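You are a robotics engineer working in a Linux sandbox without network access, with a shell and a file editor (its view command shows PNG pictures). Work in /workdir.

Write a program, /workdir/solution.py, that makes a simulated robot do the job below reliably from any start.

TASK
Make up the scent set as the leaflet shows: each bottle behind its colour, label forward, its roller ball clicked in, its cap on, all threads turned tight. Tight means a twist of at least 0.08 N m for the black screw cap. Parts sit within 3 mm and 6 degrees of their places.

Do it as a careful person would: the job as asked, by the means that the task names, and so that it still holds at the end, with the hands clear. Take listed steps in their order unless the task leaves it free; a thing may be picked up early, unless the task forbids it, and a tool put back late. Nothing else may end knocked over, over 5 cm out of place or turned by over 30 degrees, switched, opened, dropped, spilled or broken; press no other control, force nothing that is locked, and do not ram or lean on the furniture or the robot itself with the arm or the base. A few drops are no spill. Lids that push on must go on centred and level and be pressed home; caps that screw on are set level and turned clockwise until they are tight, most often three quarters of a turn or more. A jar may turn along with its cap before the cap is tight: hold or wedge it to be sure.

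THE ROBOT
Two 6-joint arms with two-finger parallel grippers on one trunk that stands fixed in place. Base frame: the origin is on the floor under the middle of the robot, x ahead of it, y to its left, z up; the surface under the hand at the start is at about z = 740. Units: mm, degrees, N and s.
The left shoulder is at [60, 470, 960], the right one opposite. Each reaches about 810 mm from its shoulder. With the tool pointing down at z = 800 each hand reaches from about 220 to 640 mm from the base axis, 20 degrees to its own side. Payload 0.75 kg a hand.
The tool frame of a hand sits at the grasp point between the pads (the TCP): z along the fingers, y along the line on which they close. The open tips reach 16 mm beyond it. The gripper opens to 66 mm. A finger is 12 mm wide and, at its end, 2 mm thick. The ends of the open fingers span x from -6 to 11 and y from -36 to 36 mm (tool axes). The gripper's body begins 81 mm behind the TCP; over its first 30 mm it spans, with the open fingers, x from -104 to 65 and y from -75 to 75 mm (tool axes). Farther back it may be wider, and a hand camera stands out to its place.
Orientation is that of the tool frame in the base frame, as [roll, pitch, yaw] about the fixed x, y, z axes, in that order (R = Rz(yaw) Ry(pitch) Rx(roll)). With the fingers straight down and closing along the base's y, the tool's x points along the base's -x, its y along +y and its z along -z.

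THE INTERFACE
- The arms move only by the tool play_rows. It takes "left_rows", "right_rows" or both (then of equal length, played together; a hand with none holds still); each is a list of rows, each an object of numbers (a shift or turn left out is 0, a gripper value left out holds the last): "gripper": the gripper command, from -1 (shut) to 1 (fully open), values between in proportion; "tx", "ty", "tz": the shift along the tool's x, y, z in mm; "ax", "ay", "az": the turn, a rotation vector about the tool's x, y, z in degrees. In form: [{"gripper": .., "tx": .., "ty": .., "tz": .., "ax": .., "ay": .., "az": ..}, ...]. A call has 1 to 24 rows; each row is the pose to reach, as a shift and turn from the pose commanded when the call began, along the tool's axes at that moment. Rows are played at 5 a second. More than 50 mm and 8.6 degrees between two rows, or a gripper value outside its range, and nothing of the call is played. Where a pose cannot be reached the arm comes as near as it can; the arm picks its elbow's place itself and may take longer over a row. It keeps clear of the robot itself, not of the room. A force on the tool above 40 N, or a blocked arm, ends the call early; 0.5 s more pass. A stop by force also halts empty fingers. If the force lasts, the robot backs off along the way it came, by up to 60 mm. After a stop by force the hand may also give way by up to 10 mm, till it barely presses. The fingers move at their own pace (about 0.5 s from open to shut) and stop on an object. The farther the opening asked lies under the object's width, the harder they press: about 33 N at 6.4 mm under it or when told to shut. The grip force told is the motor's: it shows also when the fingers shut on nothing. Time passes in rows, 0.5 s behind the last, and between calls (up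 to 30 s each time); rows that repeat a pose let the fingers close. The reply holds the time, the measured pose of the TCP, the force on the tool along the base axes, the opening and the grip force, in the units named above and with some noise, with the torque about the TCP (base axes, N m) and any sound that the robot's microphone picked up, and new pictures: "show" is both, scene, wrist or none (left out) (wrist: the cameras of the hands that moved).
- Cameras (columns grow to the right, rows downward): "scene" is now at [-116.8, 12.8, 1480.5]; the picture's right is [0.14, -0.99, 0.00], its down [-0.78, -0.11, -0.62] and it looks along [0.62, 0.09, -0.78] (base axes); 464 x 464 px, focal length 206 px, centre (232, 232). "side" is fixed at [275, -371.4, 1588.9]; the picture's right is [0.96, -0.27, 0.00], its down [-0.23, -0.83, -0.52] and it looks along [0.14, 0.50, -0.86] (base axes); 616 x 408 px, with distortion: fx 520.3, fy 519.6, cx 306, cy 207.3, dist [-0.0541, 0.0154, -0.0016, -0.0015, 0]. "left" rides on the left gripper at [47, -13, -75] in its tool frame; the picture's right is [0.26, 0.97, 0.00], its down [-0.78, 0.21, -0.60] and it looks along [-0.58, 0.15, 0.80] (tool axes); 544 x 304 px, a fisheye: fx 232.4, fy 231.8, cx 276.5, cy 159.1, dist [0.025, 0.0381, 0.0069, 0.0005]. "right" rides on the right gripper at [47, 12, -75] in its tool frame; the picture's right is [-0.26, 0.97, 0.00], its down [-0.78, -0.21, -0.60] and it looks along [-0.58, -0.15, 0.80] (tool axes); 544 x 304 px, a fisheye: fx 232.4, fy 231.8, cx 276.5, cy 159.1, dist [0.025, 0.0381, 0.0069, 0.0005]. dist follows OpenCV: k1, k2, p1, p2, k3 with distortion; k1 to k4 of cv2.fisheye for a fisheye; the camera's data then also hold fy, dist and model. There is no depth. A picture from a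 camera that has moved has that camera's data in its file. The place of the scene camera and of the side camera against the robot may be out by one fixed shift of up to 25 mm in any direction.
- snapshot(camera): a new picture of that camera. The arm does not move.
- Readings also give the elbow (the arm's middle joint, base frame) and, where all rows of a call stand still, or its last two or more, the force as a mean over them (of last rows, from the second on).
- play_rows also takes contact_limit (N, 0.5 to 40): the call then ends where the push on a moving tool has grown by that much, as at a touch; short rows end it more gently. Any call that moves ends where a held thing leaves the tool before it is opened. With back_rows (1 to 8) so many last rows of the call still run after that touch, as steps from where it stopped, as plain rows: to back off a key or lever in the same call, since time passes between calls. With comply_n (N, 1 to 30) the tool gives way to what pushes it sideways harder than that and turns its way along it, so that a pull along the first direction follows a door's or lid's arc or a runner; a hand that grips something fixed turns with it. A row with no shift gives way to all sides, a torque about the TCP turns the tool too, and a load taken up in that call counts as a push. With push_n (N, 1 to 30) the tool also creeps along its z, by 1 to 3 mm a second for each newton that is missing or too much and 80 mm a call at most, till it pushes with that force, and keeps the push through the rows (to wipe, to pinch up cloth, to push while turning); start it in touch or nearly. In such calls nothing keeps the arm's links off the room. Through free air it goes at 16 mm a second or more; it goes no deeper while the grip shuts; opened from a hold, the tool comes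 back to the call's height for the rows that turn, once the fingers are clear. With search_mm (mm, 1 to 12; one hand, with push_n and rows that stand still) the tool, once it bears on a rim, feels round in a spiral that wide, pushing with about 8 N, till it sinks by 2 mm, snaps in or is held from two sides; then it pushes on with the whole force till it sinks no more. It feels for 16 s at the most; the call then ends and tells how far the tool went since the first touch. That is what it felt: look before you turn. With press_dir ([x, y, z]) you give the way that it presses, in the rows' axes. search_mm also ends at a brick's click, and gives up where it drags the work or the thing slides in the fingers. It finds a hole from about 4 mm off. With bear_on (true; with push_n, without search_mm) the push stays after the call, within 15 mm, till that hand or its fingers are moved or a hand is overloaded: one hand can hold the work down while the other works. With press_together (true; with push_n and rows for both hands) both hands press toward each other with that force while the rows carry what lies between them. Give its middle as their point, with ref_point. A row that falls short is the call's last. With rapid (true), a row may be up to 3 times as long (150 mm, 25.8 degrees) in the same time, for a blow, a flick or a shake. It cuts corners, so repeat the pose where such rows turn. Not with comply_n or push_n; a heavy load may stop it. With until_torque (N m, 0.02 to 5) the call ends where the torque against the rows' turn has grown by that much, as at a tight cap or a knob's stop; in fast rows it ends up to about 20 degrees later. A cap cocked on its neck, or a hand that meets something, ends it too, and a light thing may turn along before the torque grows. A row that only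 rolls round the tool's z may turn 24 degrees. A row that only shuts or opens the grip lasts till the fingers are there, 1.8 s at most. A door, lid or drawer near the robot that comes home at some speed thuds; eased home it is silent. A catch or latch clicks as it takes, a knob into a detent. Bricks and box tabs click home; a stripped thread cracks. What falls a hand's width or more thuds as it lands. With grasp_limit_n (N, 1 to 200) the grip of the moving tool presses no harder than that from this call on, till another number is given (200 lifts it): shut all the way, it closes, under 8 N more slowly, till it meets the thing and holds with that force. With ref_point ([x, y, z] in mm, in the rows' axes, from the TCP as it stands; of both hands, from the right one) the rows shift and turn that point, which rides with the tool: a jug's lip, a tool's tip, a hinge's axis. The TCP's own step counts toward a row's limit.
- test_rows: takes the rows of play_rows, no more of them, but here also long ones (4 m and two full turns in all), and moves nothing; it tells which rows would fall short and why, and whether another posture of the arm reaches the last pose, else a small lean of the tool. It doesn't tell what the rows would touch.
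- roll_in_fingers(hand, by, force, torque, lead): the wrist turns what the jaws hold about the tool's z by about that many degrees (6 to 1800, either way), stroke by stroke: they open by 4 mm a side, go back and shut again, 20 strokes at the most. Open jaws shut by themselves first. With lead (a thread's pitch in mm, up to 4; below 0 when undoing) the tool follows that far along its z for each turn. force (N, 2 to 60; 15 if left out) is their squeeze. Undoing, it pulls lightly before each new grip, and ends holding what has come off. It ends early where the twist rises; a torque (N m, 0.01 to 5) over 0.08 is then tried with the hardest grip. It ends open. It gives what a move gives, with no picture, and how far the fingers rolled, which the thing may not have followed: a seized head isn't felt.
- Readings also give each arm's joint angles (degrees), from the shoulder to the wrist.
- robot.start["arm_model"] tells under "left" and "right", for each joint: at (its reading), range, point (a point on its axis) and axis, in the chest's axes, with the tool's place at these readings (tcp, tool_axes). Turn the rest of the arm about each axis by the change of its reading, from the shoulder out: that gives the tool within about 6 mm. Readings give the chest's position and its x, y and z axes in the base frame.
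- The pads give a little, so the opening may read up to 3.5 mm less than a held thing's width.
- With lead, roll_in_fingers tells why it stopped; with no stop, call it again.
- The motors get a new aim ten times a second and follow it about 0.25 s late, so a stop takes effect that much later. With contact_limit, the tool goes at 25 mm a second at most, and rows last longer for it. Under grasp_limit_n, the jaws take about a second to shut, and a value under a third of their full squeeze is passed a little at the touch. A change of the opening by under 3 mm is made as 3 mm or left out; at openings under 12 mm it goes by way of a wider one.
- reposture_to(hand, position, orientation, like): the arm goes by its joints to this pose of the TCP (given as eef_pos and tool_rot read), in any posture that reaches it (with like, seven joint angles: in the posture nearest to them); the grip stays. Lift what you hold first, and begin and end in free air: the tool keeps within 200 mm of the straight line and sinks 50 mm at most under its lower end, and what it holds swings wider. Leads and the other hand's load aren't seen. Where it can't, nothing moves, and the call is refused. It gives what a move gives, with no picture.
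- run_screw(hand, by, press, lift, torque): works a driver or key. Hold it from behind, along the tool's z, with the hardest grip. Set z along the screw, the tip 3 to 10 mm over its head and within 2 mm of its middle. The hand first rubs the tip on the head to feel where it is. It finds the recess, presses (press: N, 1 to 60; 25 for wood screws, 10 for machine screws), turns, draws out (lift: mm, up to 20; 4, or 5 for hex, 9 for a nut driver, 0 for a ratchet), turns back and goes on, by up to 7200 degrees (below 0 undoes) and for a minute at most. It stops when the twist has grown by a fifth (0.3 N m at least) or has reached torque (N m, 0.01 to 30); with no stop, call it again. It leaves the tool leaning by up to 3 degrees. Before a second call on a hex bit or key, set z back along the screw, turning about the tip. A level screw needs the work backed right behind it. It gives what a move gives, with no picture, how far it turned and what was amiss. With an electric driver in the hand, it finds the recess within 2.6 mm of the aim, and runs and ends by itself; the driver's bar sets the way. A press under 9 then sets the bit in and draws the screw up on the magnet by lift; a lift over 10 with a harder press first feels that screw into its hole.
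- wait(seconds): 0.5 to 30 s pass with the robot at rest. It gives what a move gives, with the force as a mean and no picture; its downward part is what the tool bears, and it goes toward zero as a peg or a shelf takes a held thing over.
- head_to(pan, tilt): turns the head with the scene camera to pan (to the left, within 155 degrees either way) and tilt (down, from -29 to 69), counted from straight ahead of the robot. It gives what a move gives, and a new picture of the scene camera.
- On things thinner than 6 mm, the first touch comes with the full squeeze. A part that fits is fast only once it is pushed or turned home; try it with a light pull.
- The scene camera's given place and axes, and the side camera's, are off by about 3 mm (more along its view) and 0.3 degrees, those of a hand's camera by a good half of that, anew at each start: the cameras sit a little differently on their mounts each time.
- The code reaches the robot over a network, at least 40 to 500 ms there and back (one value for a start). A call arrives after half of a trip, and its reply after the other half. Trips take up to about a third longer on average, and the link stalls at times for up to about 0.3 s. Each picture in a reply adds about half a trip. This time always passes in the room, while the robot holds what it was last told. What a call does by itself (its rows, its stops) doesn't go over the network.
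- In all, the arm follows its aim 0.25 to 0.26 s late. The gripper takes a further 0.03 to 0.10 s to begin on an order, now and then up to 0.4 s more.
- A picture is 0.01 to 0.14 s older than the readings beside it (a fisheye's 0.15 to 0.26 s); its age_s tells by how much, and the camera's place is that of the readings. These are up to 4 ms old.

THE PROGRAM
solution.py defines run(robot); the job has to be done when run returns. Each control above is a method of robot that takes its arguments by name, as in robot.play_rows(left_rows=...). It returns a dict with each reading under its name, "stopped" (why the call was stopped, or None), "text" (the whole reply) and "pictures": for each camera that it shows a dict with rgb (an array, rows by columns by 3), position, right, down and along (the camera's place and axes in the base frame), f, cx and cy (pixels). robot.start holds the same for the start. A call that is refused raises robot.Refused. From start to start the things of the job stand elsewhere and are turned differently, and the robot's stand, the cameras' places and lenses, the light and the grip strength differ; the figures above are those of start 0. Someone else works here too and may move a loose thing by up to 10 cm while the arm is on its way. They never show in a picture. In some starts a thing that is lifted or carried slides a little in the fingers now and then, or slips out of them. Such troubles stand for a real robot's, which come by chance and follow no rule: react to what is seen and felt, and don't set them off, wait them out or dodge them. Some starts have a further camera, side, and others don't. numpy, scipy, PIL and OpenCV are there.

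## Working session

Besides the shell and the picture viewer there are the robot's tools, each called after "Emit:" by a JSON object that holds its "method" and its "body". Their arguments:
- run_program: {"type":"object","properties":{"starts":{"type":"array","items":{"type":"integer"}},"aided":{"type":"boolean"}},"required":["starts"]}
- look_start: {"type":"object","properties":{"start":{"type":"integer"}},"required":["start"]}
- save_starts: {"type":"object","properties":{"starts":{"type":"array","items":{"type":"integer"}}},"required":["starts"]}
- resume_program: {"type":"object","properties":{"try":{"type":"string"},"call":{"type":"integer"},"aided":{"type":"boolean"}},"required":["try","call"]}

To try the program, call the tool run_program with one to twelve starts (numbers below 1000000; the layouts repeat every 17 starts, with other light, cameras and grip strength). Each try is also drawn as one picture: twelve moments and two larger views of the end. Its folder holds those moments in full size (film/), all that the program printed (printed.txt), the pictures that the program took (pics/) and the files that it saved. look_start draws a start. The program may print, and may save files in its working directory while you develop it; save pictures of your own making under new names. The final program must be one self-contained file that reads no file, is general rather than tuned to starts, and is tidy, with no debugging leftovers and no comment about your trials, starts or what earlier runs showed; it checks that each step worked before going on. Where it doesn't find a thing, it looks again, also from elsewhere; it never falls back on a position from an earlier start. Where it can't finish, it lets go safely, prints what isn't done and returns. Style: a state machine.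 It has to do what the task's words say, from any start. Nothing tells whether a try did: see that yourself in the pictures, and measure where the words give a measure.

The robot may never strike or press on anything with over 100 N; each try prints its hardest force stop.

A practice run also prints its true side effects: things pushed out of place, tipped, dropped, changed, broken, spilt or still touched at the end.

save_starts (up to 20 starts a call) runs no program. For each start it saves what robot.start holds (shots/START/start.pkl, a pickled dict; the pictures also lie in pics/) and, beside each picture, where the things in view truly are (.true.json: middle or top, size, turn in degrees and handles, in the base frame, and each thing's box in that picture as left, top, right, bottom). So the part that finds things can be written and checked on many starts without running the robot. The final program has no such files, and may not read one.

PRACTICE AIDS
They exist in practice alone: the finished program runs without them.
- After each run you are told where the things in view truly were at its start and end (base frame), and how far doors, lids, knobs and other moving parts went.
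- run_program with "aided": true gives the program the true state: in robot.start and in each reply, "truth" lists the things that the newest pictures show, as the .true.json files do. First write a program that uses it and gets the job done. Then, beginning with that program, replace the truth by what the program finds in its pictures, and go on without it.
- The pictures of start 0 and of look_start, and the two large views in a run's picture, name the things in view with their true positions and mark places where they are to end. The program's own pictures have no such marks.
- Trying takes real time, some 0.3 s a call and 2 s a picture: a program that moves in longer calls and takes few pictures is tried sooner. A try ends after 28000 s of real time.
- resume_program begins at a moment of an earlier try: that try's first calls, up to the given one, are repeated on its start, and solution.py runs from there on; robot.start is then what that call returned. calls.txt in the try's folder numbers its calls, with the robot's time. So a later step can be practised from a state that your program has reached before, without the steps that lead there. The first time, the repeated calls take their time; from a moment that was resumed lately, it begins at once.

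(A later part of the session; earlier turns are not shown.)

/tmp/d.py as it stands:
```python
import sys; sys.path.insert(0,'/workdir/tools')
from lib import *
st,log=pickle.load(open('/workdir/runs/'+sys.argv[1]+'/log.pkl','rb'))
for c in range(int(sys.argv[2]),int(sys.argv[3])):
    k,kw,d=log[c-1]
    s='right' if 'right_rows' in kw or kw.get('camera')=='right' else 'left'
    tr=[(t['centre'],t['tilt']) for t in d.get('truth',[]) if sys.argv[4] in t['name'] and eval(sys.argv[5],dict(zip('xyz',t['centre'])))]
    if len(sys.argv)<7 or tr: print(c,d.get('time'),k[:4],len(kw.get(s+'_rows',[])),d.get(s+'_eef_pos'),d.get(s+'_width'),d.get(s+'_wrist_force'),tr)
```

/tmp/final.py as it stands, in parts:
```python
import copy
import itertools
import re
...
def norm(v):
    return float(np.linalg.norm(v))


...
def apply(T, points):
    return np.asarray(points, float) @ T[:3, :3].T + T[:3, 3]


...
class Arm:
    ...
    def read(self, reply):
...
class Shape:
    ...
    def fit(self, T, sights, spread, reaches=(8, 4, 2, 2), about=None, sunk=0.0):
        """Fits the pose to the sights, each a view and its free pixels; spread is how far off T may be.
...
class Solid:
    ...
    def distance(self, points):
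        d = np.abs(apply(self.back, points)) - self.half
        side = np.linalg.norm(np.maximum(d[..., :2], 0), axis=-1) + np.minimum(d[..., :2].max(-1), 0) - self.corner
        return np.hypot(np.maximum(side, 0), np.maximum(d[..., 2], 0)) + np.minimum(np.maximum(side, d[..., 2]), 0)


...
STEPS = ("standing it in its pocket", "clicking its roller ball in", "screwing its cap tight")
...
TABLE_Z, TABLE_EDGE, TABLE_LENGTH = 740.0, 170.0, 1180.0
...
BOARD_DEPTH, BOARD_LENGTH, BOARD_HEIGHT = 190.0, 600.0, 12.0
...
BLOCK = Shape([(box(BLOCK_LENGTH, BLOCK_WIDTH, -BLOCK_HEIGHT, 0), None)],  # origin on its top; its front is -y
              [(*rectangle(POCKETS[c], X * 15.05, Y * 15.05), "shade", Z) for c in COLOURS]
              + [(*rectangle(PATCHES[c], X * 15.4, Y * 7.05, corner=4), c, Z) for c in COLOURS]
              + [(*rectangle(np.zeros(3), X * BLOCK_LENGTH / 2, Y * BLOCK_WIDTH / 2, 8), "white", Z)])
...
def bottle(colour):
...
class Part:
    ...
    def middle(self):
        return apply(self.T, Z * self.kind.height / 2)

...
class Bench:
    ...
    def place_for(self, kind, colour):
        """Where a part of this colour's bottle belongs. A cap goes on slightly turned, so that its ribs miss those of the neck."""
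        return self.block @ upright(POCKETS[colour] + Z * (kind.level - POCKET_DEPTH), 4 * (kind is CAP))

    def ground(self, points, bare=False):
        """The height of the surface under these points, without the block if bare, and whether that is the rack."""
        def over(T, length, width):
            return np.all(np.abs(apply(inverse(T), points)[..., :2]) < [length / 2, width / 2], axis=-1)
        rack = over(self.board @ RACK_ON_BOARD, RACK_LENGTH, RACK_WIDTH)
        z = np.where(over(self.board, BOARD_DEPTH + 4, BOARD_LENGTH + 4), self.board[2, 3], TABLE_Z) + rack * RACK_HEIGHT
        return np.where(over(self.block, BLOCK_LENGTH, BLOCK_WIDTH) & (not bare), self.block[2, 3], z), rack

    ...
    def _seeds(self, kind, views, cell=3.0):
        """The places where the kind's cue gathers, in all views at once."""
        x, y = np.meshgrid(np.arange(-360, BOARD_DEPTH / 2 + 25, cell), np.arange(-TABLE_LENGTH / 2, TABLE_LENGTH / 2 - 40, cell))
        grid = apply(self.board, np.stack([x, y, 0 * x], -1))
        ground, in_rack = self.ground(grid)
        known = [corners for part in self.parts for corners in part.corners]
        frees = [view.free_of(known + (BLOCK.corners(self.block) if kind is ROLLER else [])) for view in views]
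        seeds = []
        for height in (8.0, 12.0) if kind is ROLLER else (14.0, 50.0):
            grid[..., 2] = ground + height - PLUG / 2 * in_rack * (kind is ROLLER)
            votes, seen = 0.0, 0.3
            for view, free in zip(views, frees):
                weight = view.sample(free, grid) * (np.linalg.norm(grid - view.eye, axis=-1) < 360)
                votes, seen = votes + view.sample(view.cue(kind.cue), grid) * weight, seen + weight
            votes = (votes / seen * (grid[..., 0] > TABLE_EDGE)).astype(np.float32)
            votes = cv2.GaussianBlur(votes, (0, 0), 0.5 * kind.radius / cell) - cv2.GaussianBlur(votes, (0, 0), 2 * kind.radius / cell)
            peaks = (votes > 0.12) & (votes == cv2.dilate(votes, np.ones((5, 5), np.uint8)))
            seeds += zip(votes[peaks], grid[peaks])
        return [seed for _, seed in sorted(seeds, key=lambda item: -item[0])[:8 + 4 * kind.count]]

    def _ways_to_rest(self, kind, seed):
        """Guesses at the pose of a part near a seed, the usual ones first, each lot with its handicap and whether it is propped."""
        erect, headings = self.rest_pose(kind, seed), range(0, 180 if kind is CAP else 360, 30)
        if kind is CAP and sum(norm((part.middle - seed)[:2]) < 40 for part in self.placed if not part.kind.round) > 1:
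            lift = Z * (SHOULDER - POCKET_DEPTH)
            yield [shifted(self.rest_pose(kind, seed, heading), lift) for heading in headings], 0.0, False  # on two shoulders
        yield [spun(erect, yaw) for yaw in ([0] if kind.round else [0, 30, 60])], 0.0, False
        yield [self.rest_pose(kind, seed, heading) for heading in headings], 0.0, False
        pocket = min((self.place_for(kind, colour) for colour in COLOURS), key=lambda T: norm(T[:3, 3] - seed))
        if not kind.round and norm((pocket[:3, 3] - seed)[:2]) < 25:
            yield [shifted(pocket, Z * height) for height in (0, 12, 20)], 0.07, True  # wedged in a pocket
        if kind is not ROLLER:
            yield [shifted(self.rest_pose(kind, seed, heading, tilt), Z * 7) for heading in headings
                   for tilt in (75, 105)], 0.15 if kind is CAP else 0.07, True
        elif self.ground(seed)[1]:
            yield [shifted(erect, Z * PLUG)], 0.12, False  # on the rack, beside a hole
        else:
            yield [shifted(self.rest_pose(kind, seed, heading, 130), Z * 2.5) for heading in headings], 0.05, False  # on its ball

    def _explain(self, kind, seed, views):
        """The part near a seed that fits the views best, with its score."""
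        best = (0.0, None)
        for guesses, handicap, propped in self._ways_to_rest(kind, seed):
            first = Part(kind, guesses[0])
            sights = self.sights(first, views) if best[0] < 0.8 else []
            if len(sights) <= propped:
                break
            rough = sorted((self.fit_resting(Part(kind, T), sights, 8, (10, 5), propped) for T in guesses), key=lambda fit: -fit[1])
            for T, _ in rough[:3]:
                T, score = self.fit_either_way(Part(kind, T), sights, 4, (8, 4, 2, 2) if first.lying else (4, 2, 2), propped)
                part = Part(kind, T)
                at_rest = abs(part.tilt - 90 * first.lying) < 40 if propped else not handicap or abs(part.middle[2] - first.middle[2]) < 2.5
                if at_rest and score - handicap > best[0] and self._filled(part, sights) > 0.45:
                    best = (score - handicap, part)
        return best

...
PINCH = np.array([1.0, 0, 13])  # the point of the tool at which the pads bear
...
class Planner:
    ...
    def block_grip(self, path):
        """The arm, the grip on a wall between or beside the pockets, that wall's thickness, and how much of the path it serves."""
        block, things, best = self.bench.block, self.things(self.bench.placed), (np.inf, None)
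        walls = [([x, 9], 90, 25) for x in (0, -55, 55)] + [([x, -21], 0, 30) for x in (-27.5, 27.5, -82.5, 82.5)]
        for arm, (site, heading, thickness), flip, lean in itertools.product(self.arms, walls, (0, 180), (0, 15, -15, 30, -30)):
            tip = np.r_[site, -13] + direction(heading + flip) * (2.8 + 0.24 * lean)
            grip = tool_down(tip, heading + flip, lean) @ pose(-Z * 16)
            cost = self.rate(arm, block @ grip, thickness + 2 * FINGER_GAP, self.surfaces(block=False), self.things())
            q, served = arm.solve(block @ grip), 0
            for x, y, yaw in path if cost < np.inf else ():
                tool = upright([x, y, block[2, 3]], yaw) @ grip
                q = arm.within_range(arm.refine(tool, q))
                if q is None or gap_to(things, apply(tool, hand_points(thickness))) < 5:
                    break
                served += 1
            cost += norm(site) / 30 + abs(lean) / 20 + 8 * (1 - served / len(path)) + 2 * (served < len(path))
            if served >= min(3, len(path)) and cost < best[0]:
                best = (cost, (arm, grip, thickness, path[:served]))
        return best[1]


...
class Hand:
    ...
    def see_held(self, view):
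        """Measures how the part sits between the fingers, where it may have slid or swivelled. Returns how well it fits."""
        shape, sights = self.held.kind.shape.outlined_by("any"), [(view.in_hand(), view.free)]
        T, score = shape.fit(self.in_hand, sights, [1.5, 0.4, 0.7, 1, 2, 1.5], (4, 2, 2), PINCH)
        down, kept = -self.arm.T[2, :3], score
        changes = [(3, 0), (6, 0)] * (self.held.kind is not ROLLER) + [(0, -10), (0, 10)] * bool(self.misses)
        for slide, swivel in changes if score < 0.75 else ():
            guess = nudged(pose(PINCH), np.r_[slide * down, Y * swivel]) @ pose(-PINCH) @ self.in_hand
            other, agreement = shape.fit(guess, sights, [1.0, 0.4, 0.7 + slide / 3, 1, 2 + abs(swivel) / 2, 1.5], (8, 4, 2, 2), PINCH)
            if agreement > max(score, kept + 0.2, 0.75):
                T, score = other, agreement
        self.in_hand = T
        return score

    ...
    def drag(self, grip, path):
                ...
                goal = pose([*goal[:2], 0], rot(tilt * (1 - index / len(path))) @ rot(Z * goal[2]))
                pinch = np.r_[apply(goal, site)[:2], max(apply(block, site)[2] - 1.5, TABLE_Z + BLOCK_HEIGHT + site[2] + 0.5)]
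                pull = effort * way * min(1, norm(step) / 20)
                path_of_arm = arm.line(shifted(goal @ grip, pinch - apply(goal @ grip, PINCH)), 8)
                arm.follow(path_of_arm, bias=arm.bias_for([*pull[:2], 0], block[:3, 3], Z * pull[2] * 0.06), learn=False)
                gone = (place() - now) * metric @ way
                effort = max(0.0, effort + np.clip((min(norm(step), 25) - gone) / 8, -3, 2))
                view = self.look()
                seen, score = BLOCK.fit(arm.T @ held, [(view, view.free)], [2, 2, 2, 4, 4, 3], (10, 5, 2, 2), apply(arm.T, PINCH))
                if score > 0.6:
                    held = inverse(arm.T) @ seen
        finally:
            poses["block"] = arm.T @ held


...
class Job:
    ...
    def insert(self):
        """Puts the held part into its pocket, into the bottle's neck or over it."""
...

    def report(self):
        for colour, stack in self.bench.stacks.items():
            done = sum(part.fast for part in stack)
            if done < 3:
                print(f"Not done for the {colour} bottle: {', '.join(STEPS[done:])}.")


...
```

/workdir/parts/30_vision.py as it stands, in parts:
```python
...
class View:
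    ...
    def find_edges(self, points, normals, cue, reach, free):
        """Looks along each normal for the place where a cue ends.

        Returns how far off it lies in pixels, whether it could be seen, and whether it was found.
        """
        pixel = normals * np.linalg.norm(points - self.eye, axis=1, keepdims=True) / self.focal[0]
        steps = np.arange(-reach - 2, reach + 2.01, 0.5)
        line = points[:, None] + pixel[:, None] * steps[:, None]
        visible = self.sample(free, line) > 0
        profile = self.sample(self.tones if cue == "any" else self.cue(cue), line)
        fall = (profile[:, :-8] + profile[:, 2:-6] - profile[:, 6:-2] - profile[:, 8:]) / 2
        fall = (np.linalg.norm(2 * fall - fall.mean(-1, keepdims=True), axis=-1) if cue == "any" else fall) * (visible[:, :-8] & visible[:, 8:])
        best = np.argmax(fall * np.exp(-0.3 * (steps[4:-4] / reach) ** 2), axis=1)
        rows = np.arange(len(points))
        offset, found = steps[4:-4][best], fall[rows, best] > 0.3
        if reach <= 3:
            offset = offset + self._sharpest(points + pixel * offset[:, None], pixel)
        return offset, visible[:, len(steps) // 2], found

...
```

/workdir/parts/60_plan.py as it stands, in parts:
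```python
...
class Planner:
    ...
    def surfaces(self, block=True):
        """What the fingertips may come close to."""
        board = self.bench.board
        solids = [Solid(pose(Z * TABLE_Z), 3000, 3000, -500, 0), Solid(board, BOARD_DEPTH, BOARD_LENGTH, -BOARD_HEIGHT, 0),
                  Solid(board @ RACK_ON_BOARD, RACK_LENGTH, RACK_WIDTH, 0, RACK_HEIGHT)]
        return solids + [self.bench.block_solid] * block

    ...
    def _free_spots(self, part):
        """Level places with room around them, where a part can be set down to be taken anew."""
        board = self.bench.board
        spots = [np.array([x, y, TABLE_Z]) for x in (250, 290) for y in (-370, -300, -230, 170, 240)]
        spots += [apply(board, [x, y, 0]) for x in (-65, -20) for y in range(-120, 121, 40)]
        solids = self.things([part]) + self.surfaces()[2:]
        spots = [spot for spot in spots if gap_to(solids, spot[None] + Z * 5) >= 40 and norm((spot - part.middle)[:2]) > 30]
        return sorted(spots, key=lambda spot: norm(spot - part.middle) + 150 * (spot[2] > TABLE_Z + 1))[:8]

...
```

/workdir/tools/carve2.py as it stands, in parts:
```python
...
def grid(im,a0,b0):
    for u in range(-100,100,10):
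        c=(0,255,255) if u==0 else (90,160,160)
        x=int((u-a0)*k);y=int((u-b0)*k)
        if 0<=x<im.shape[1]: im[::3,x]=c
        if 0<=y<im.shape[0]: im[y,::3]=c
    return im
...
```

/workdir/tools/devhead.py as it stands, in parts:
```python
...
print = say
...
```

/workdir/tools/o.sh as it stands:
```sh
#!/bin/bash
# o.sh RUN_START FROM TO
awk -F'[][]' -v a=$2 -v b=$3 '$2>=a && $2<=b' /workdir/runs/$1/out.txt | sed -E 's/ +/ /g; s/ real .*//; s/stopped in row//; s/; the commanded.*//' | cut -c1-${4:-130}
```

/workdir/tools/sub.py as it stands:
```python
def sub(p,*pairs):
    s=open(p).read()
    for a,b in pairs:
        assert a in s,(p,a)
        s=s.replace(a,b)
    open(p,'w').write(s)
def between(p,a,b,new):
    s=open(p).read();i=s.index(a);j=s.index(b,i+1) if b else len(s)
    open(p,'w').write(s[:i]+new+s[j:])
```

```bash
cd /workdir && python3 /tmp/d.py 050_start269 258 264 roller "x<420" | cut -c1-170; cat > /tmp/moves.py <<'E'
import sys; sys.path.insert(0,'/workdir/tools')
import pickle,glob,re,numpy as np
# all "not where it was" events: where was the part found afterwards
for f in sorted(glob.glob('/workdir/runs/0[345]*/out.txt')):
    L=open(f).read().split('\n')
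    for i,l in enumerate(L):
        if 'not where it was' in l and ' see ' in L[i-1]:
            nxt=[x for x in L[i:i+8] if 'found' in x][:1]
            print(f.split('/')[3],l[:34],nxt)
E
python3 /tmp/moves.py | cut -c1-150
```

```text
258 422.6 play 2 [278.1, -97.8, 810.9] 40.9 [2.1, -3.8, -2.8] []
259 424.2 play 5 [277.3, -88.7, 856.2] 40.9 [9.7, -21.8, -3.8] []
260 None snap 0 None None None [([252.0, -226.0, 752.0], 0)]
261 429.6 play 19 [325.0, 432.5, 992.8] 40.9 [9.2, -0.9, 1.5] []
262 432.0 play 9 [261.8, -219.0, 810.5] 28.0 [-3.3, -4.6, 5.0] []
263 None snap 0 None None None [([198.0, -243.0, 748.0], 90)]
032_start218 [457] The cap is not where it was. ['[463] found cap [ 421.33 -175.2   768.07] 0 [ 0. -2.]']
032_start221 [524] The cap is not where it was. ['[530] found cap [ 288.83 -219.08  750.47] 90 [1.59 0.  ]']
032_start222 [363] The cap is not where it was. ['[369] found cap [ 470.44 -207.86  769.79] 0 [ 0. -3.]']
032_start223 [341] The cap is not where it was. ['[347] found cap [ 524.83 -210.39  767.88] 0 [ 0. -3.]']
032_start224 [361] The cap is not where it was. ['[367] found cap [495.1  -81.09 769.37] 0 [ 0. -3.]']
032_start225 [43] The cap is not where it was. ['[49] found cap [ 487.49 -132.17  764.56] 90 [1. 0.]']
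037_start246 [287] The roller ball is not where ['[302] found roller ball [ 574.68 -103.13  766.57] 0 [0.]']
037_start246 [304] The roller ball is not where []
037_start250 [404] The cap is not where it was. ['[410] found cap [419.42 -96.05 769.04] 0 [ 0. -2.]']
043_start346 [546] The cap is not where it was. []
046_start255 [469] The cap is not where it was. ['[475] found cap [ 496.99 -155.67  769.09] 0 [ 0. -3.]']
046_start256 [340] The cap is not where it was. ['[346] found cap [ 421.44 -206.12  769.34] 0 [ 0. -3.]']
046_start261 [559] The cap is not where it was. ['[567] found cap [287.18 -23.76 789.77] 180 [2. 0.]']
049_start261 [69] The cap is not where it was. ['[75] found cap [290.8  190.95 751.73] 90 [0.87 0.  ]']
050_start265 [667] The cap is not where it was. ['[674] found cap [ 509.81 -196.44  768.7 ] 0 [ 0. -3.]']
050_start269 [263] The roller ball is not where ['[276] found roller ball [ 192.4  -242.98  746.72] 90 [0.]']
```

```bash
cd /workdir && cat > /tmp/e.py <<'E'
import sys; sys.path.insert(0,'/workdir/tools')
from sub import *
sub('parts/60_plan.py',
('''"""Level places with room around them, where a part can be set down to be taken anew."""
        board = self.bench.board
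        spots = [np.array([x, y, TABLE_Z]) for x in (250, 290) for y in (-370, -300, -230, 170, 240)]
''','''"""Level places with room around them, where a part can be set down: best on the table, well away from its edge."""
        board = self.bench.board
        spots = [np.array([x, y, TABLE_Z]) for x in (260, 290, 320) for y in (-370, -300, -230, 170, 240)]
        spots = [spot for spot in spots if self.surfaces()[1].distance(spot) > 30]
'''),
("key=lambda spot: norm(spot - part.middle) + 150 * (spot[2] > TABLE_Z + 1))[:8]",
 "key=lambda spot: norm(spot - part.middle) + 150 * (spot[2] > TABLE_Z + 1) + 3 * max(320 - spot[0], 0))[:8]"))
E
python3 /tmp/e.py; (python3 tools/t_plan.py 4 6 9 10 > /tmp/p1.txt 2>&1 & python3 tools/t_plan.py 13 14 15 > /tmp/p2.txt 2>&1; wait); cat /tmp/p1.txt /tmp/p2.txt | cut -c1-260; tools/o.sh 050_start265 125 175 150 | grep -v " block "
```

```text
4 12p blk [399. 129.] 166: upr0/6[ 320 -230] upr0/6[ 320 -300] upr0/6[ 320 -370] l [ 0. 12.] l0 23/23 3s | l-24 l0 l0 l0 | r12 r12 r12 r24 | r0 r0 r-12 r-24 | 5s
6 12p blk [462. 129.] 72: upr0/6[ 320 -230] upr0/6[ 320 -300] upr0/6[ 320 -230] l [-0.  6.] l0 22/22 3s | l-24 l0 l0 l0 | r12 r12 r24 r24 | r0 r0 r-12 r-24 | 4s
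9 12p blk [422.   7.] -5: upr0/6[ 320 -230] l [-0.  7.] l15 22/22 2s | l-24 l0 l0 l0 | r12 r12 r12 r24 | r0 r0 r-12 r-24 | 4s
10 12p blk [469.  46.] -163: upr0/6[ 320 -230] upr0/6[ 320 -300] l [ 0. 11.] l15 23/23 2s | l0 l0 l-12 l-24 | r12 r12 r12 r12 | r-12 r0 r0 r12 | 5s
13 12p blk [455. -31.] 1: upr0/6[ 320 -230] r [-25. -21.] l0 23/23 2s | l-24 l0 l0 l0 | r12 r12 r12 r24 | r0 r0 r0 r-24 | 4s
14 12p blk [396.  85.] -130: upr15/6[ 320 -230] upr0/6[ 320 -300] l [ 0. 12.] l0 17/17 3s | l0 l0 l-12 l-12 | r12 r12 r12 r12 | r-12 r0 r0 r12 | 5s
15 12p blk [365. 122.] -59: upr0/6[ 320 -230] upr0/6[ 320 -300] l [ 0. 12.] l0 18/18 2s | l0 l0 l-12 l-24 | r12 r12 r12 r24 | r-12 r0 r0 r-12 | 6s
[127] see pink bottle 0.98 [-0.93 -1.22 1.99 -0. 0. -0.86]
[127] examine [ 1.57 -1. 0. -0.75]
[127] == fetch pink t=229
[129] see pink bottle 1.0 [-0.16 0.88 -0.6 -0. -0. 1.97]
[135] took pink bottle left 27.0 [ 0.4 -0.17 59.04] [ 1. 0. 59.]
[136] Trouble in fetch: the pink bottle has slipped in the fingers
[136] == recover pink t=241
[136] == set_down pink t=241
[139] held 0.52 0.52 [ 1.68 0.07 0.15 -0.18 1.06 0.47]
[141] held 0.56 0.56 [ 3.71 0.55 0.33 -0.43 1.55 0.04]
[143] STOPPED play_rows  5 (left hand): the held thing left the tool
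[143] Trouble in set_down: the left arm fell short:  5 (left hand): the held thing left the tool
[143] == recover pink t=249
[146] The pink bottle is not where it was.
[146] == find pink t=253
[153] found pink bottle [468.67 292.24 788.84] 0 [ 1. -1. 0. -1.]
[153] == choose pink t=270
[153] == examine pink t=270
[153] == fetch pink t=270
[156] see pink bottle 0.99 [-0.96 0.23 0.34 -0. -0. 0.13]
[159] took pink bottle left 27.0 [-0.22 0.11 58.54] [ 1. 0. 59.]
[160] Trouble in fetch: the pink bottle has slipped in the fingers
[160] == recover pink t=285
[160] == set_down pink t=285
[163] held 0.15 0.15 [ 1.07 0.72 0.02 -0.47 0.66 0.46]
[165] held 0.19 0.19 [ 0.6 1.53 -0.05 -1.14 0.13 0.09]
[169] == choose pink t=296
[169] == examine pink t=296
[169] == fetch pink t=296
[171] see pink bottle 0.96 [ -4.74 2.12 -0.84 0. -0. -15.93]
[171] == choose pink t=297
[171] == examine pink t=297
[171] == fetch pink t=297
[173] see pink bottle 1.0 [-0.57 0.2 1.03 -0. -0. -0.79]
```

View /workdir/runs/050_start274/film.png

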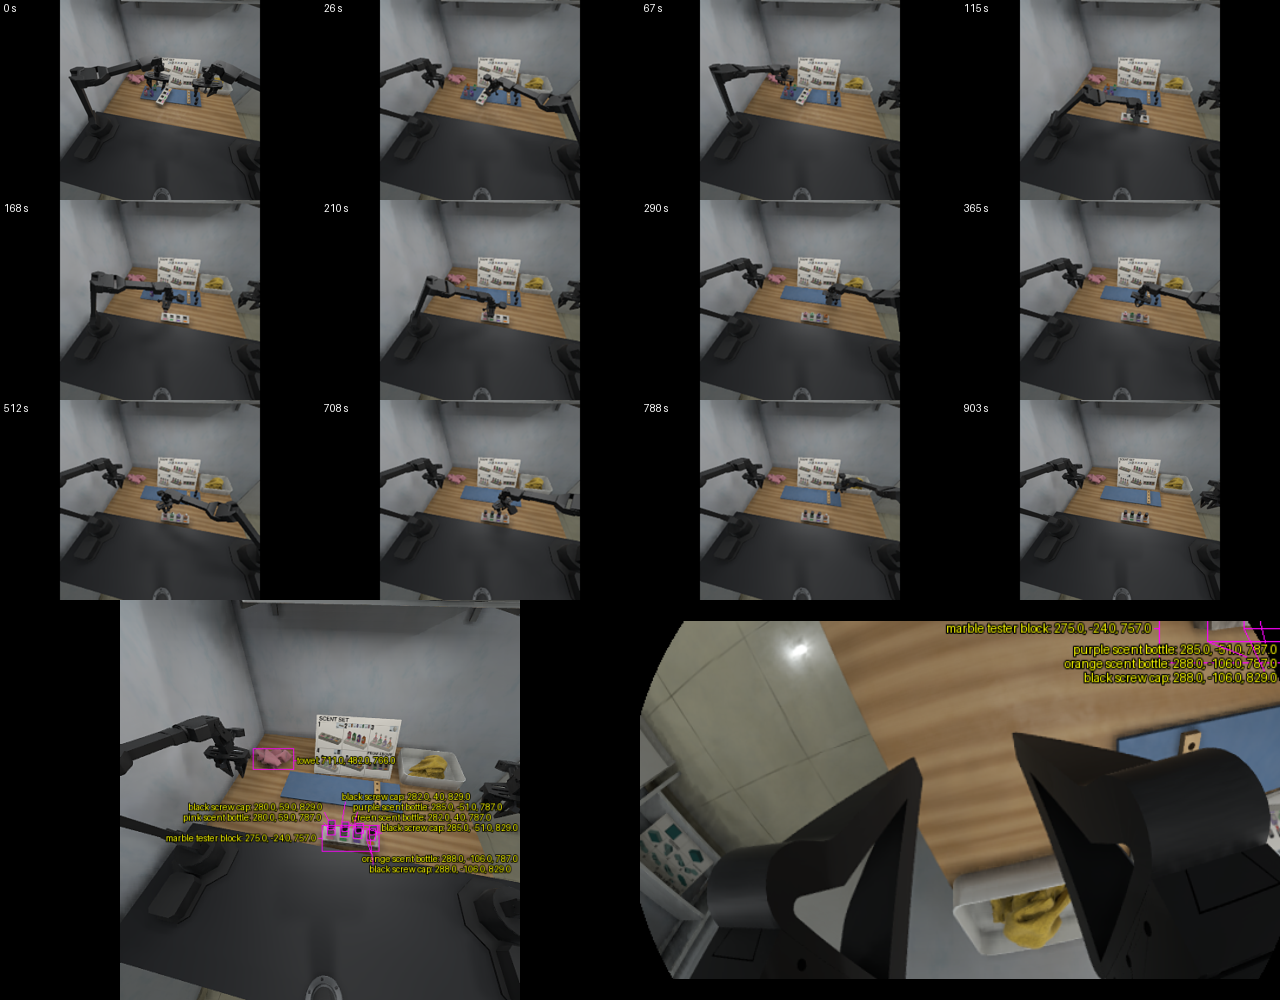

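View /workdir/start0/pics/000_side.png

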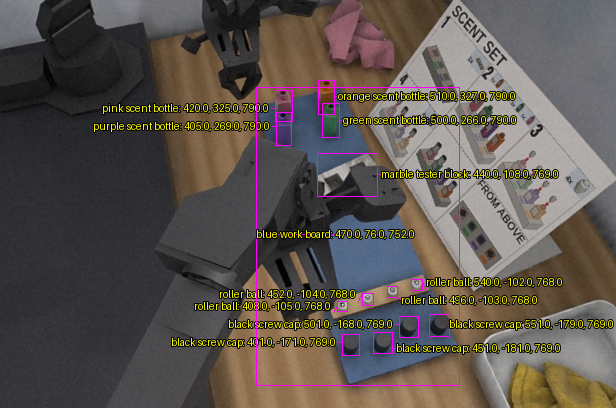

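```bash
cd /workdir && python3 tools/t_rel.py 050 2>&1 | tail -50 | cut -c1-120 | head -52; python3 tools/final.py /tmp/final.py; awk 'length>130 {print FILENAME": "FNR": "length}' parts/*.py
```

```text
prints: ['print(f"Trouble in {self.state}: {trouble}")', 'print(f"The block was not drawn all the way: {trouble}")', 'print(f"The {part.kind.name} is not where it was.")', 'print(f"Not done for the {colour} bottle: {\', \'.join(STEPS[d']
lines 2304 longest 144
parts/30_vision.py: 153: 144
parts/55_parts.py: 142: 131
parts/55_parts.py: 243: 135
parts/55_parts.py: 249: 132
parts/55_parts.py: 275: 132
parts/55_parts.py: 279: 140
parts/60_plan.py: 203: 135
parts/60_plan.py: 282: 131
parts/65_hand.py: 113: 134
parts/65_hand.py: 264: 131
```

```bash
cd /workdir && cat > /tmp/e.py <<'E'
import sys; sys.path.insert(0,'/workdir/tools')
from sub import *
sub('parts/10_geometry.py',("import copy\n",'''"""Makes up the scent set: each bottle behind its colour, label forward, its roller ball clicked in, its cap screwed tight.

Job, at the end of this file, is the state machine. Before it come the Arm (joint control), the View and the Shape (vision),
the Survey (calibration), the Bench (what lies where), the Planner (grips and ways) and the Hand (handling).
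"""

import copy
'''))
sub('parts/30_vision.py',("""        fall = (np.linalg.norm(2 * fall - fall.mean(-1, keepdims=True), axis=-1) if cue == "any" else fall) * (visible[:, :-8] & visible[:, 8:])
""","""        if cue == "any":
            fall = np.linalg.norm(2 * fall - fall.mean(-1, keepdims=True), axis=-1)
        fall = fall * (visible[:, :-8] & visible[:, 8:])
"""))
sub('parts/55_parts.py',
("A cap goes on slightly turned, so that its ribs miss those of the neck.","A cap goes on slightly turned against its bottle."),
("""        x, y = np.meshgrid(np.arange(-360, BOARD_DEPTH / 2 + 25, cell), np.arange(-TABLE_LENGTH / 2, TABLE_LENGTH / 2 - 40, cell))
""","""        x, y = np.meshgrid(np.arange(-360, BOARD_DEPTH / 2 + 25, cell),
                           np.arange(-TABLE_LENGTH / 2, TABLE_LENGTH / 2 - 40, cell))
"""),
("""            votes = cv2.GaussianBlur(votes, (0, 0), 0.5 * kind.radius / cell) - cv2.GaussianBlur(votes, (0, 0), 2 * kind.radius / cell)
""","""            near, wide = (cv2.GaussianBlur(votes, (0, 0), share * kind.radius / cell) for share in (0.5, 2))
            votes = near - wide
"""),
('''"""Guesses at the pose of a part near a seed, the usual ones first, each lot with its handicap and whether it is propped."""''',
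 '''"""Lots of guesses at a part's pose near a seed, the usual ones first, with their handicap and whether it is propped."""'''),
("""                at_rest = abs(part.tilt - 90 * first.lying) < 40 if propped else not handicap or abs(part.middle[2] - first.middle[2]) < 2.5
""","""                level = not handicap or abs(part.middle[2] - first.middle[2]) < 2.5
                at_rest = abs(part.tilt - 90 * first.lying) < 40 if propped else level
"""))
sub('parts/60_plan.py',
("""        return sorted(spots, key=lambda spot: norm(spot - part.middle) + 150 * (spot[2] > TABLE_Z + 1) + 3 * max(320 - spot[0], 0))[:8]
""","""        spots.sort(key=lambda spot: norm(spot - part.middle) + 150 * (spot[2] > TABLE_Z + 1) + 3 * max(320 - spot[0], 0))
        return spots[:8]
"""),
('''"""The arm, the grip on a wall between or beside the pockets, that wall's thickness, and how much of the path it serves."""''',
 '''"""The arm, the grip on one of the block's walls, that wall's thickness, and the part of the path that it serves."""'''))
sub('parts/65_hand.py',
("""            other, agreement = shape.fit(guess, sights, [1.0, 0.4, 0.7 + slide / 3, 1, 2 + abs(swivel) / 2, 1.5], (8, 4, 2, 2), PINCH)
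""","""            spread = [1.0, 0.4, 0.7 + slide / 3, 1, 2 + abs(swivel) / 2, 1.5]
            other, agreement = shape.fit(guess, sights, spread, (8, 4, 2, 2), PINCH)
"""),
("""                seen, score = BLOCK.fit(arm.T @ held, [(view, view.free)], [2, 2, 2, 4, 4, 3], (10, 5, 2, 2), apply(arm.T, PINCH))
""","""                seen, score = BLOCK.fit(arm.T @ held, [(view, view.free)], [2, 2, 2, 4, 4, 3], (10, 5, 2, 2),
                                        about=apply(arm.T, PINCH))
"""))
sub('parts/70_job.py',
("""    def report(self):
        for colour, stack in self.bench.stacks.items():
            done = sum(part.fast for part in stack)
            if done < 3:
                print(f"Not done for the {colour} bottle: {', '.join(STEPS[done:])}.")
""","""    def report(self):
        for colour, stack in self.bench.stacks.items():
            left = ", ".join(STEPS[sum(part.fast for part in stack):])
            print(f"Not done for the {colour} bottle: {left}." if left else f"The {colour} bottle is made up.")
"""))
E
python3 /tmp/e.py; python3 tools/final.py; python3 -m py_compile solution.py; cp -r parts parts_051; grep -n -i "truth\|open(\|pickle\|start [0-9]\|trial\|debug" solution.py; python3 tools/t_stock.py 050_start274 2>&1 | tail -5 | cut -c1-200; md5sum solution.py
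```

```text
prints: ['print(f"Trouble in {self.state}: {trouble}")', 'print(f"The block was not drawn all the way: {trouble}")', 'print(f"The {part.kind.name} is not where it was.")', 'print(f"Not done for the {colour} bottle: {left}." if left e']
lines 2317 longest 132
050_start274 12 12 cap4 rol4 pin2 NEW[636. 445. 765.]t112 gre1 pur1 ora1 21s
b972b846f86d4a225c4baf5f4db68d01  solution.py
```

```bash
cd /workdir && cat > /tmp/e.py <<'E'
import sys; sys.path.insert(0,'/workdir/tools')
from sub import *
sub('parts/55_parts.py',
("""        ground, in_rack = self.ground(grid)
        known =""","""        ground, in_rack = self.ground(grid)
        work_area = (grid[..., 0] > TABLE_EDGE) & ((x < 60) | (np.abs(y) < BOARD_LENGTH / 2 + 10))
        known ="""),
("votes / seen * (grid[..., 0] > TABLE_EDGE))","votes / seen * work_area)"))
E
python3 /tmp/e.py; python3 tools/final.py; python3 -m py_compile solution.py; cp parts/* parts_051/; (python3 tools/t_stock.py 050_start27 > /tmp/p1.txt 2>&1 & python3 tools/t_stock.py 050_start26 > /tmp/p2.txt 2>&1; wait); cat /tmp/p1.txt /tmp/p2.txt | cut -c1-200; md5sum solution.py
```

```text
prints: ['print(f"Trouble in {self.state}: {trouble}")', 'print(f"The block was not drawn all the way: {trouble}")', 'print(f"The {part.kind.name} is not where it was.")', 'print(f"Not done for the {colour} bottle: {left}." if left e']
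lines 2318 longest 132
050_start270 11 11 cap4 rol4 NEW[428. -54. 768.]t0 pin1 gre1 pur1 ora1 22s
050_start271 12 12 cap4 rol5 NEW[635.  12. 748.]t90 pin1 gre1 pur1 ora1 17s
050_start272 12 12 cap4 rol4 pin1 gre1 pur1 ora1 24s
050_start273 12 12 cap5 NEW[553.  41. 799.]t90 rol4 pin1 gre1 pur1 ora1 29s
050_start274 12 12 cap4 rol4 pin1 gre1 pur1 ora1 20s
050_start263 12 12 cap4 rol4 pin1 gre1 pur1 ora1 24s
050_start264 12 12 pin1 gre1 pur1 ora1 cap4 rol4 18s
050_start265 12 12 cap4 rol4 pin1 gre1 pur1 ora1 25s
050_start266 12 12 pin1 gre1 pur1 ora1 cap4 rol4 19s
050_start267 12 12 cap4 rol4 pin1 gre1 pur1 ora1 21s
050_start268 12 12 pin1 gre1 pur1 ora1 cap4 rol4 20s
050_start269 11 11 cap4 rol4 NEW[392. -83. 760.]t90 pin1 gre1 pur1 ora1 23s
afa474a749668343539bf4185fee9849  solution.py
```

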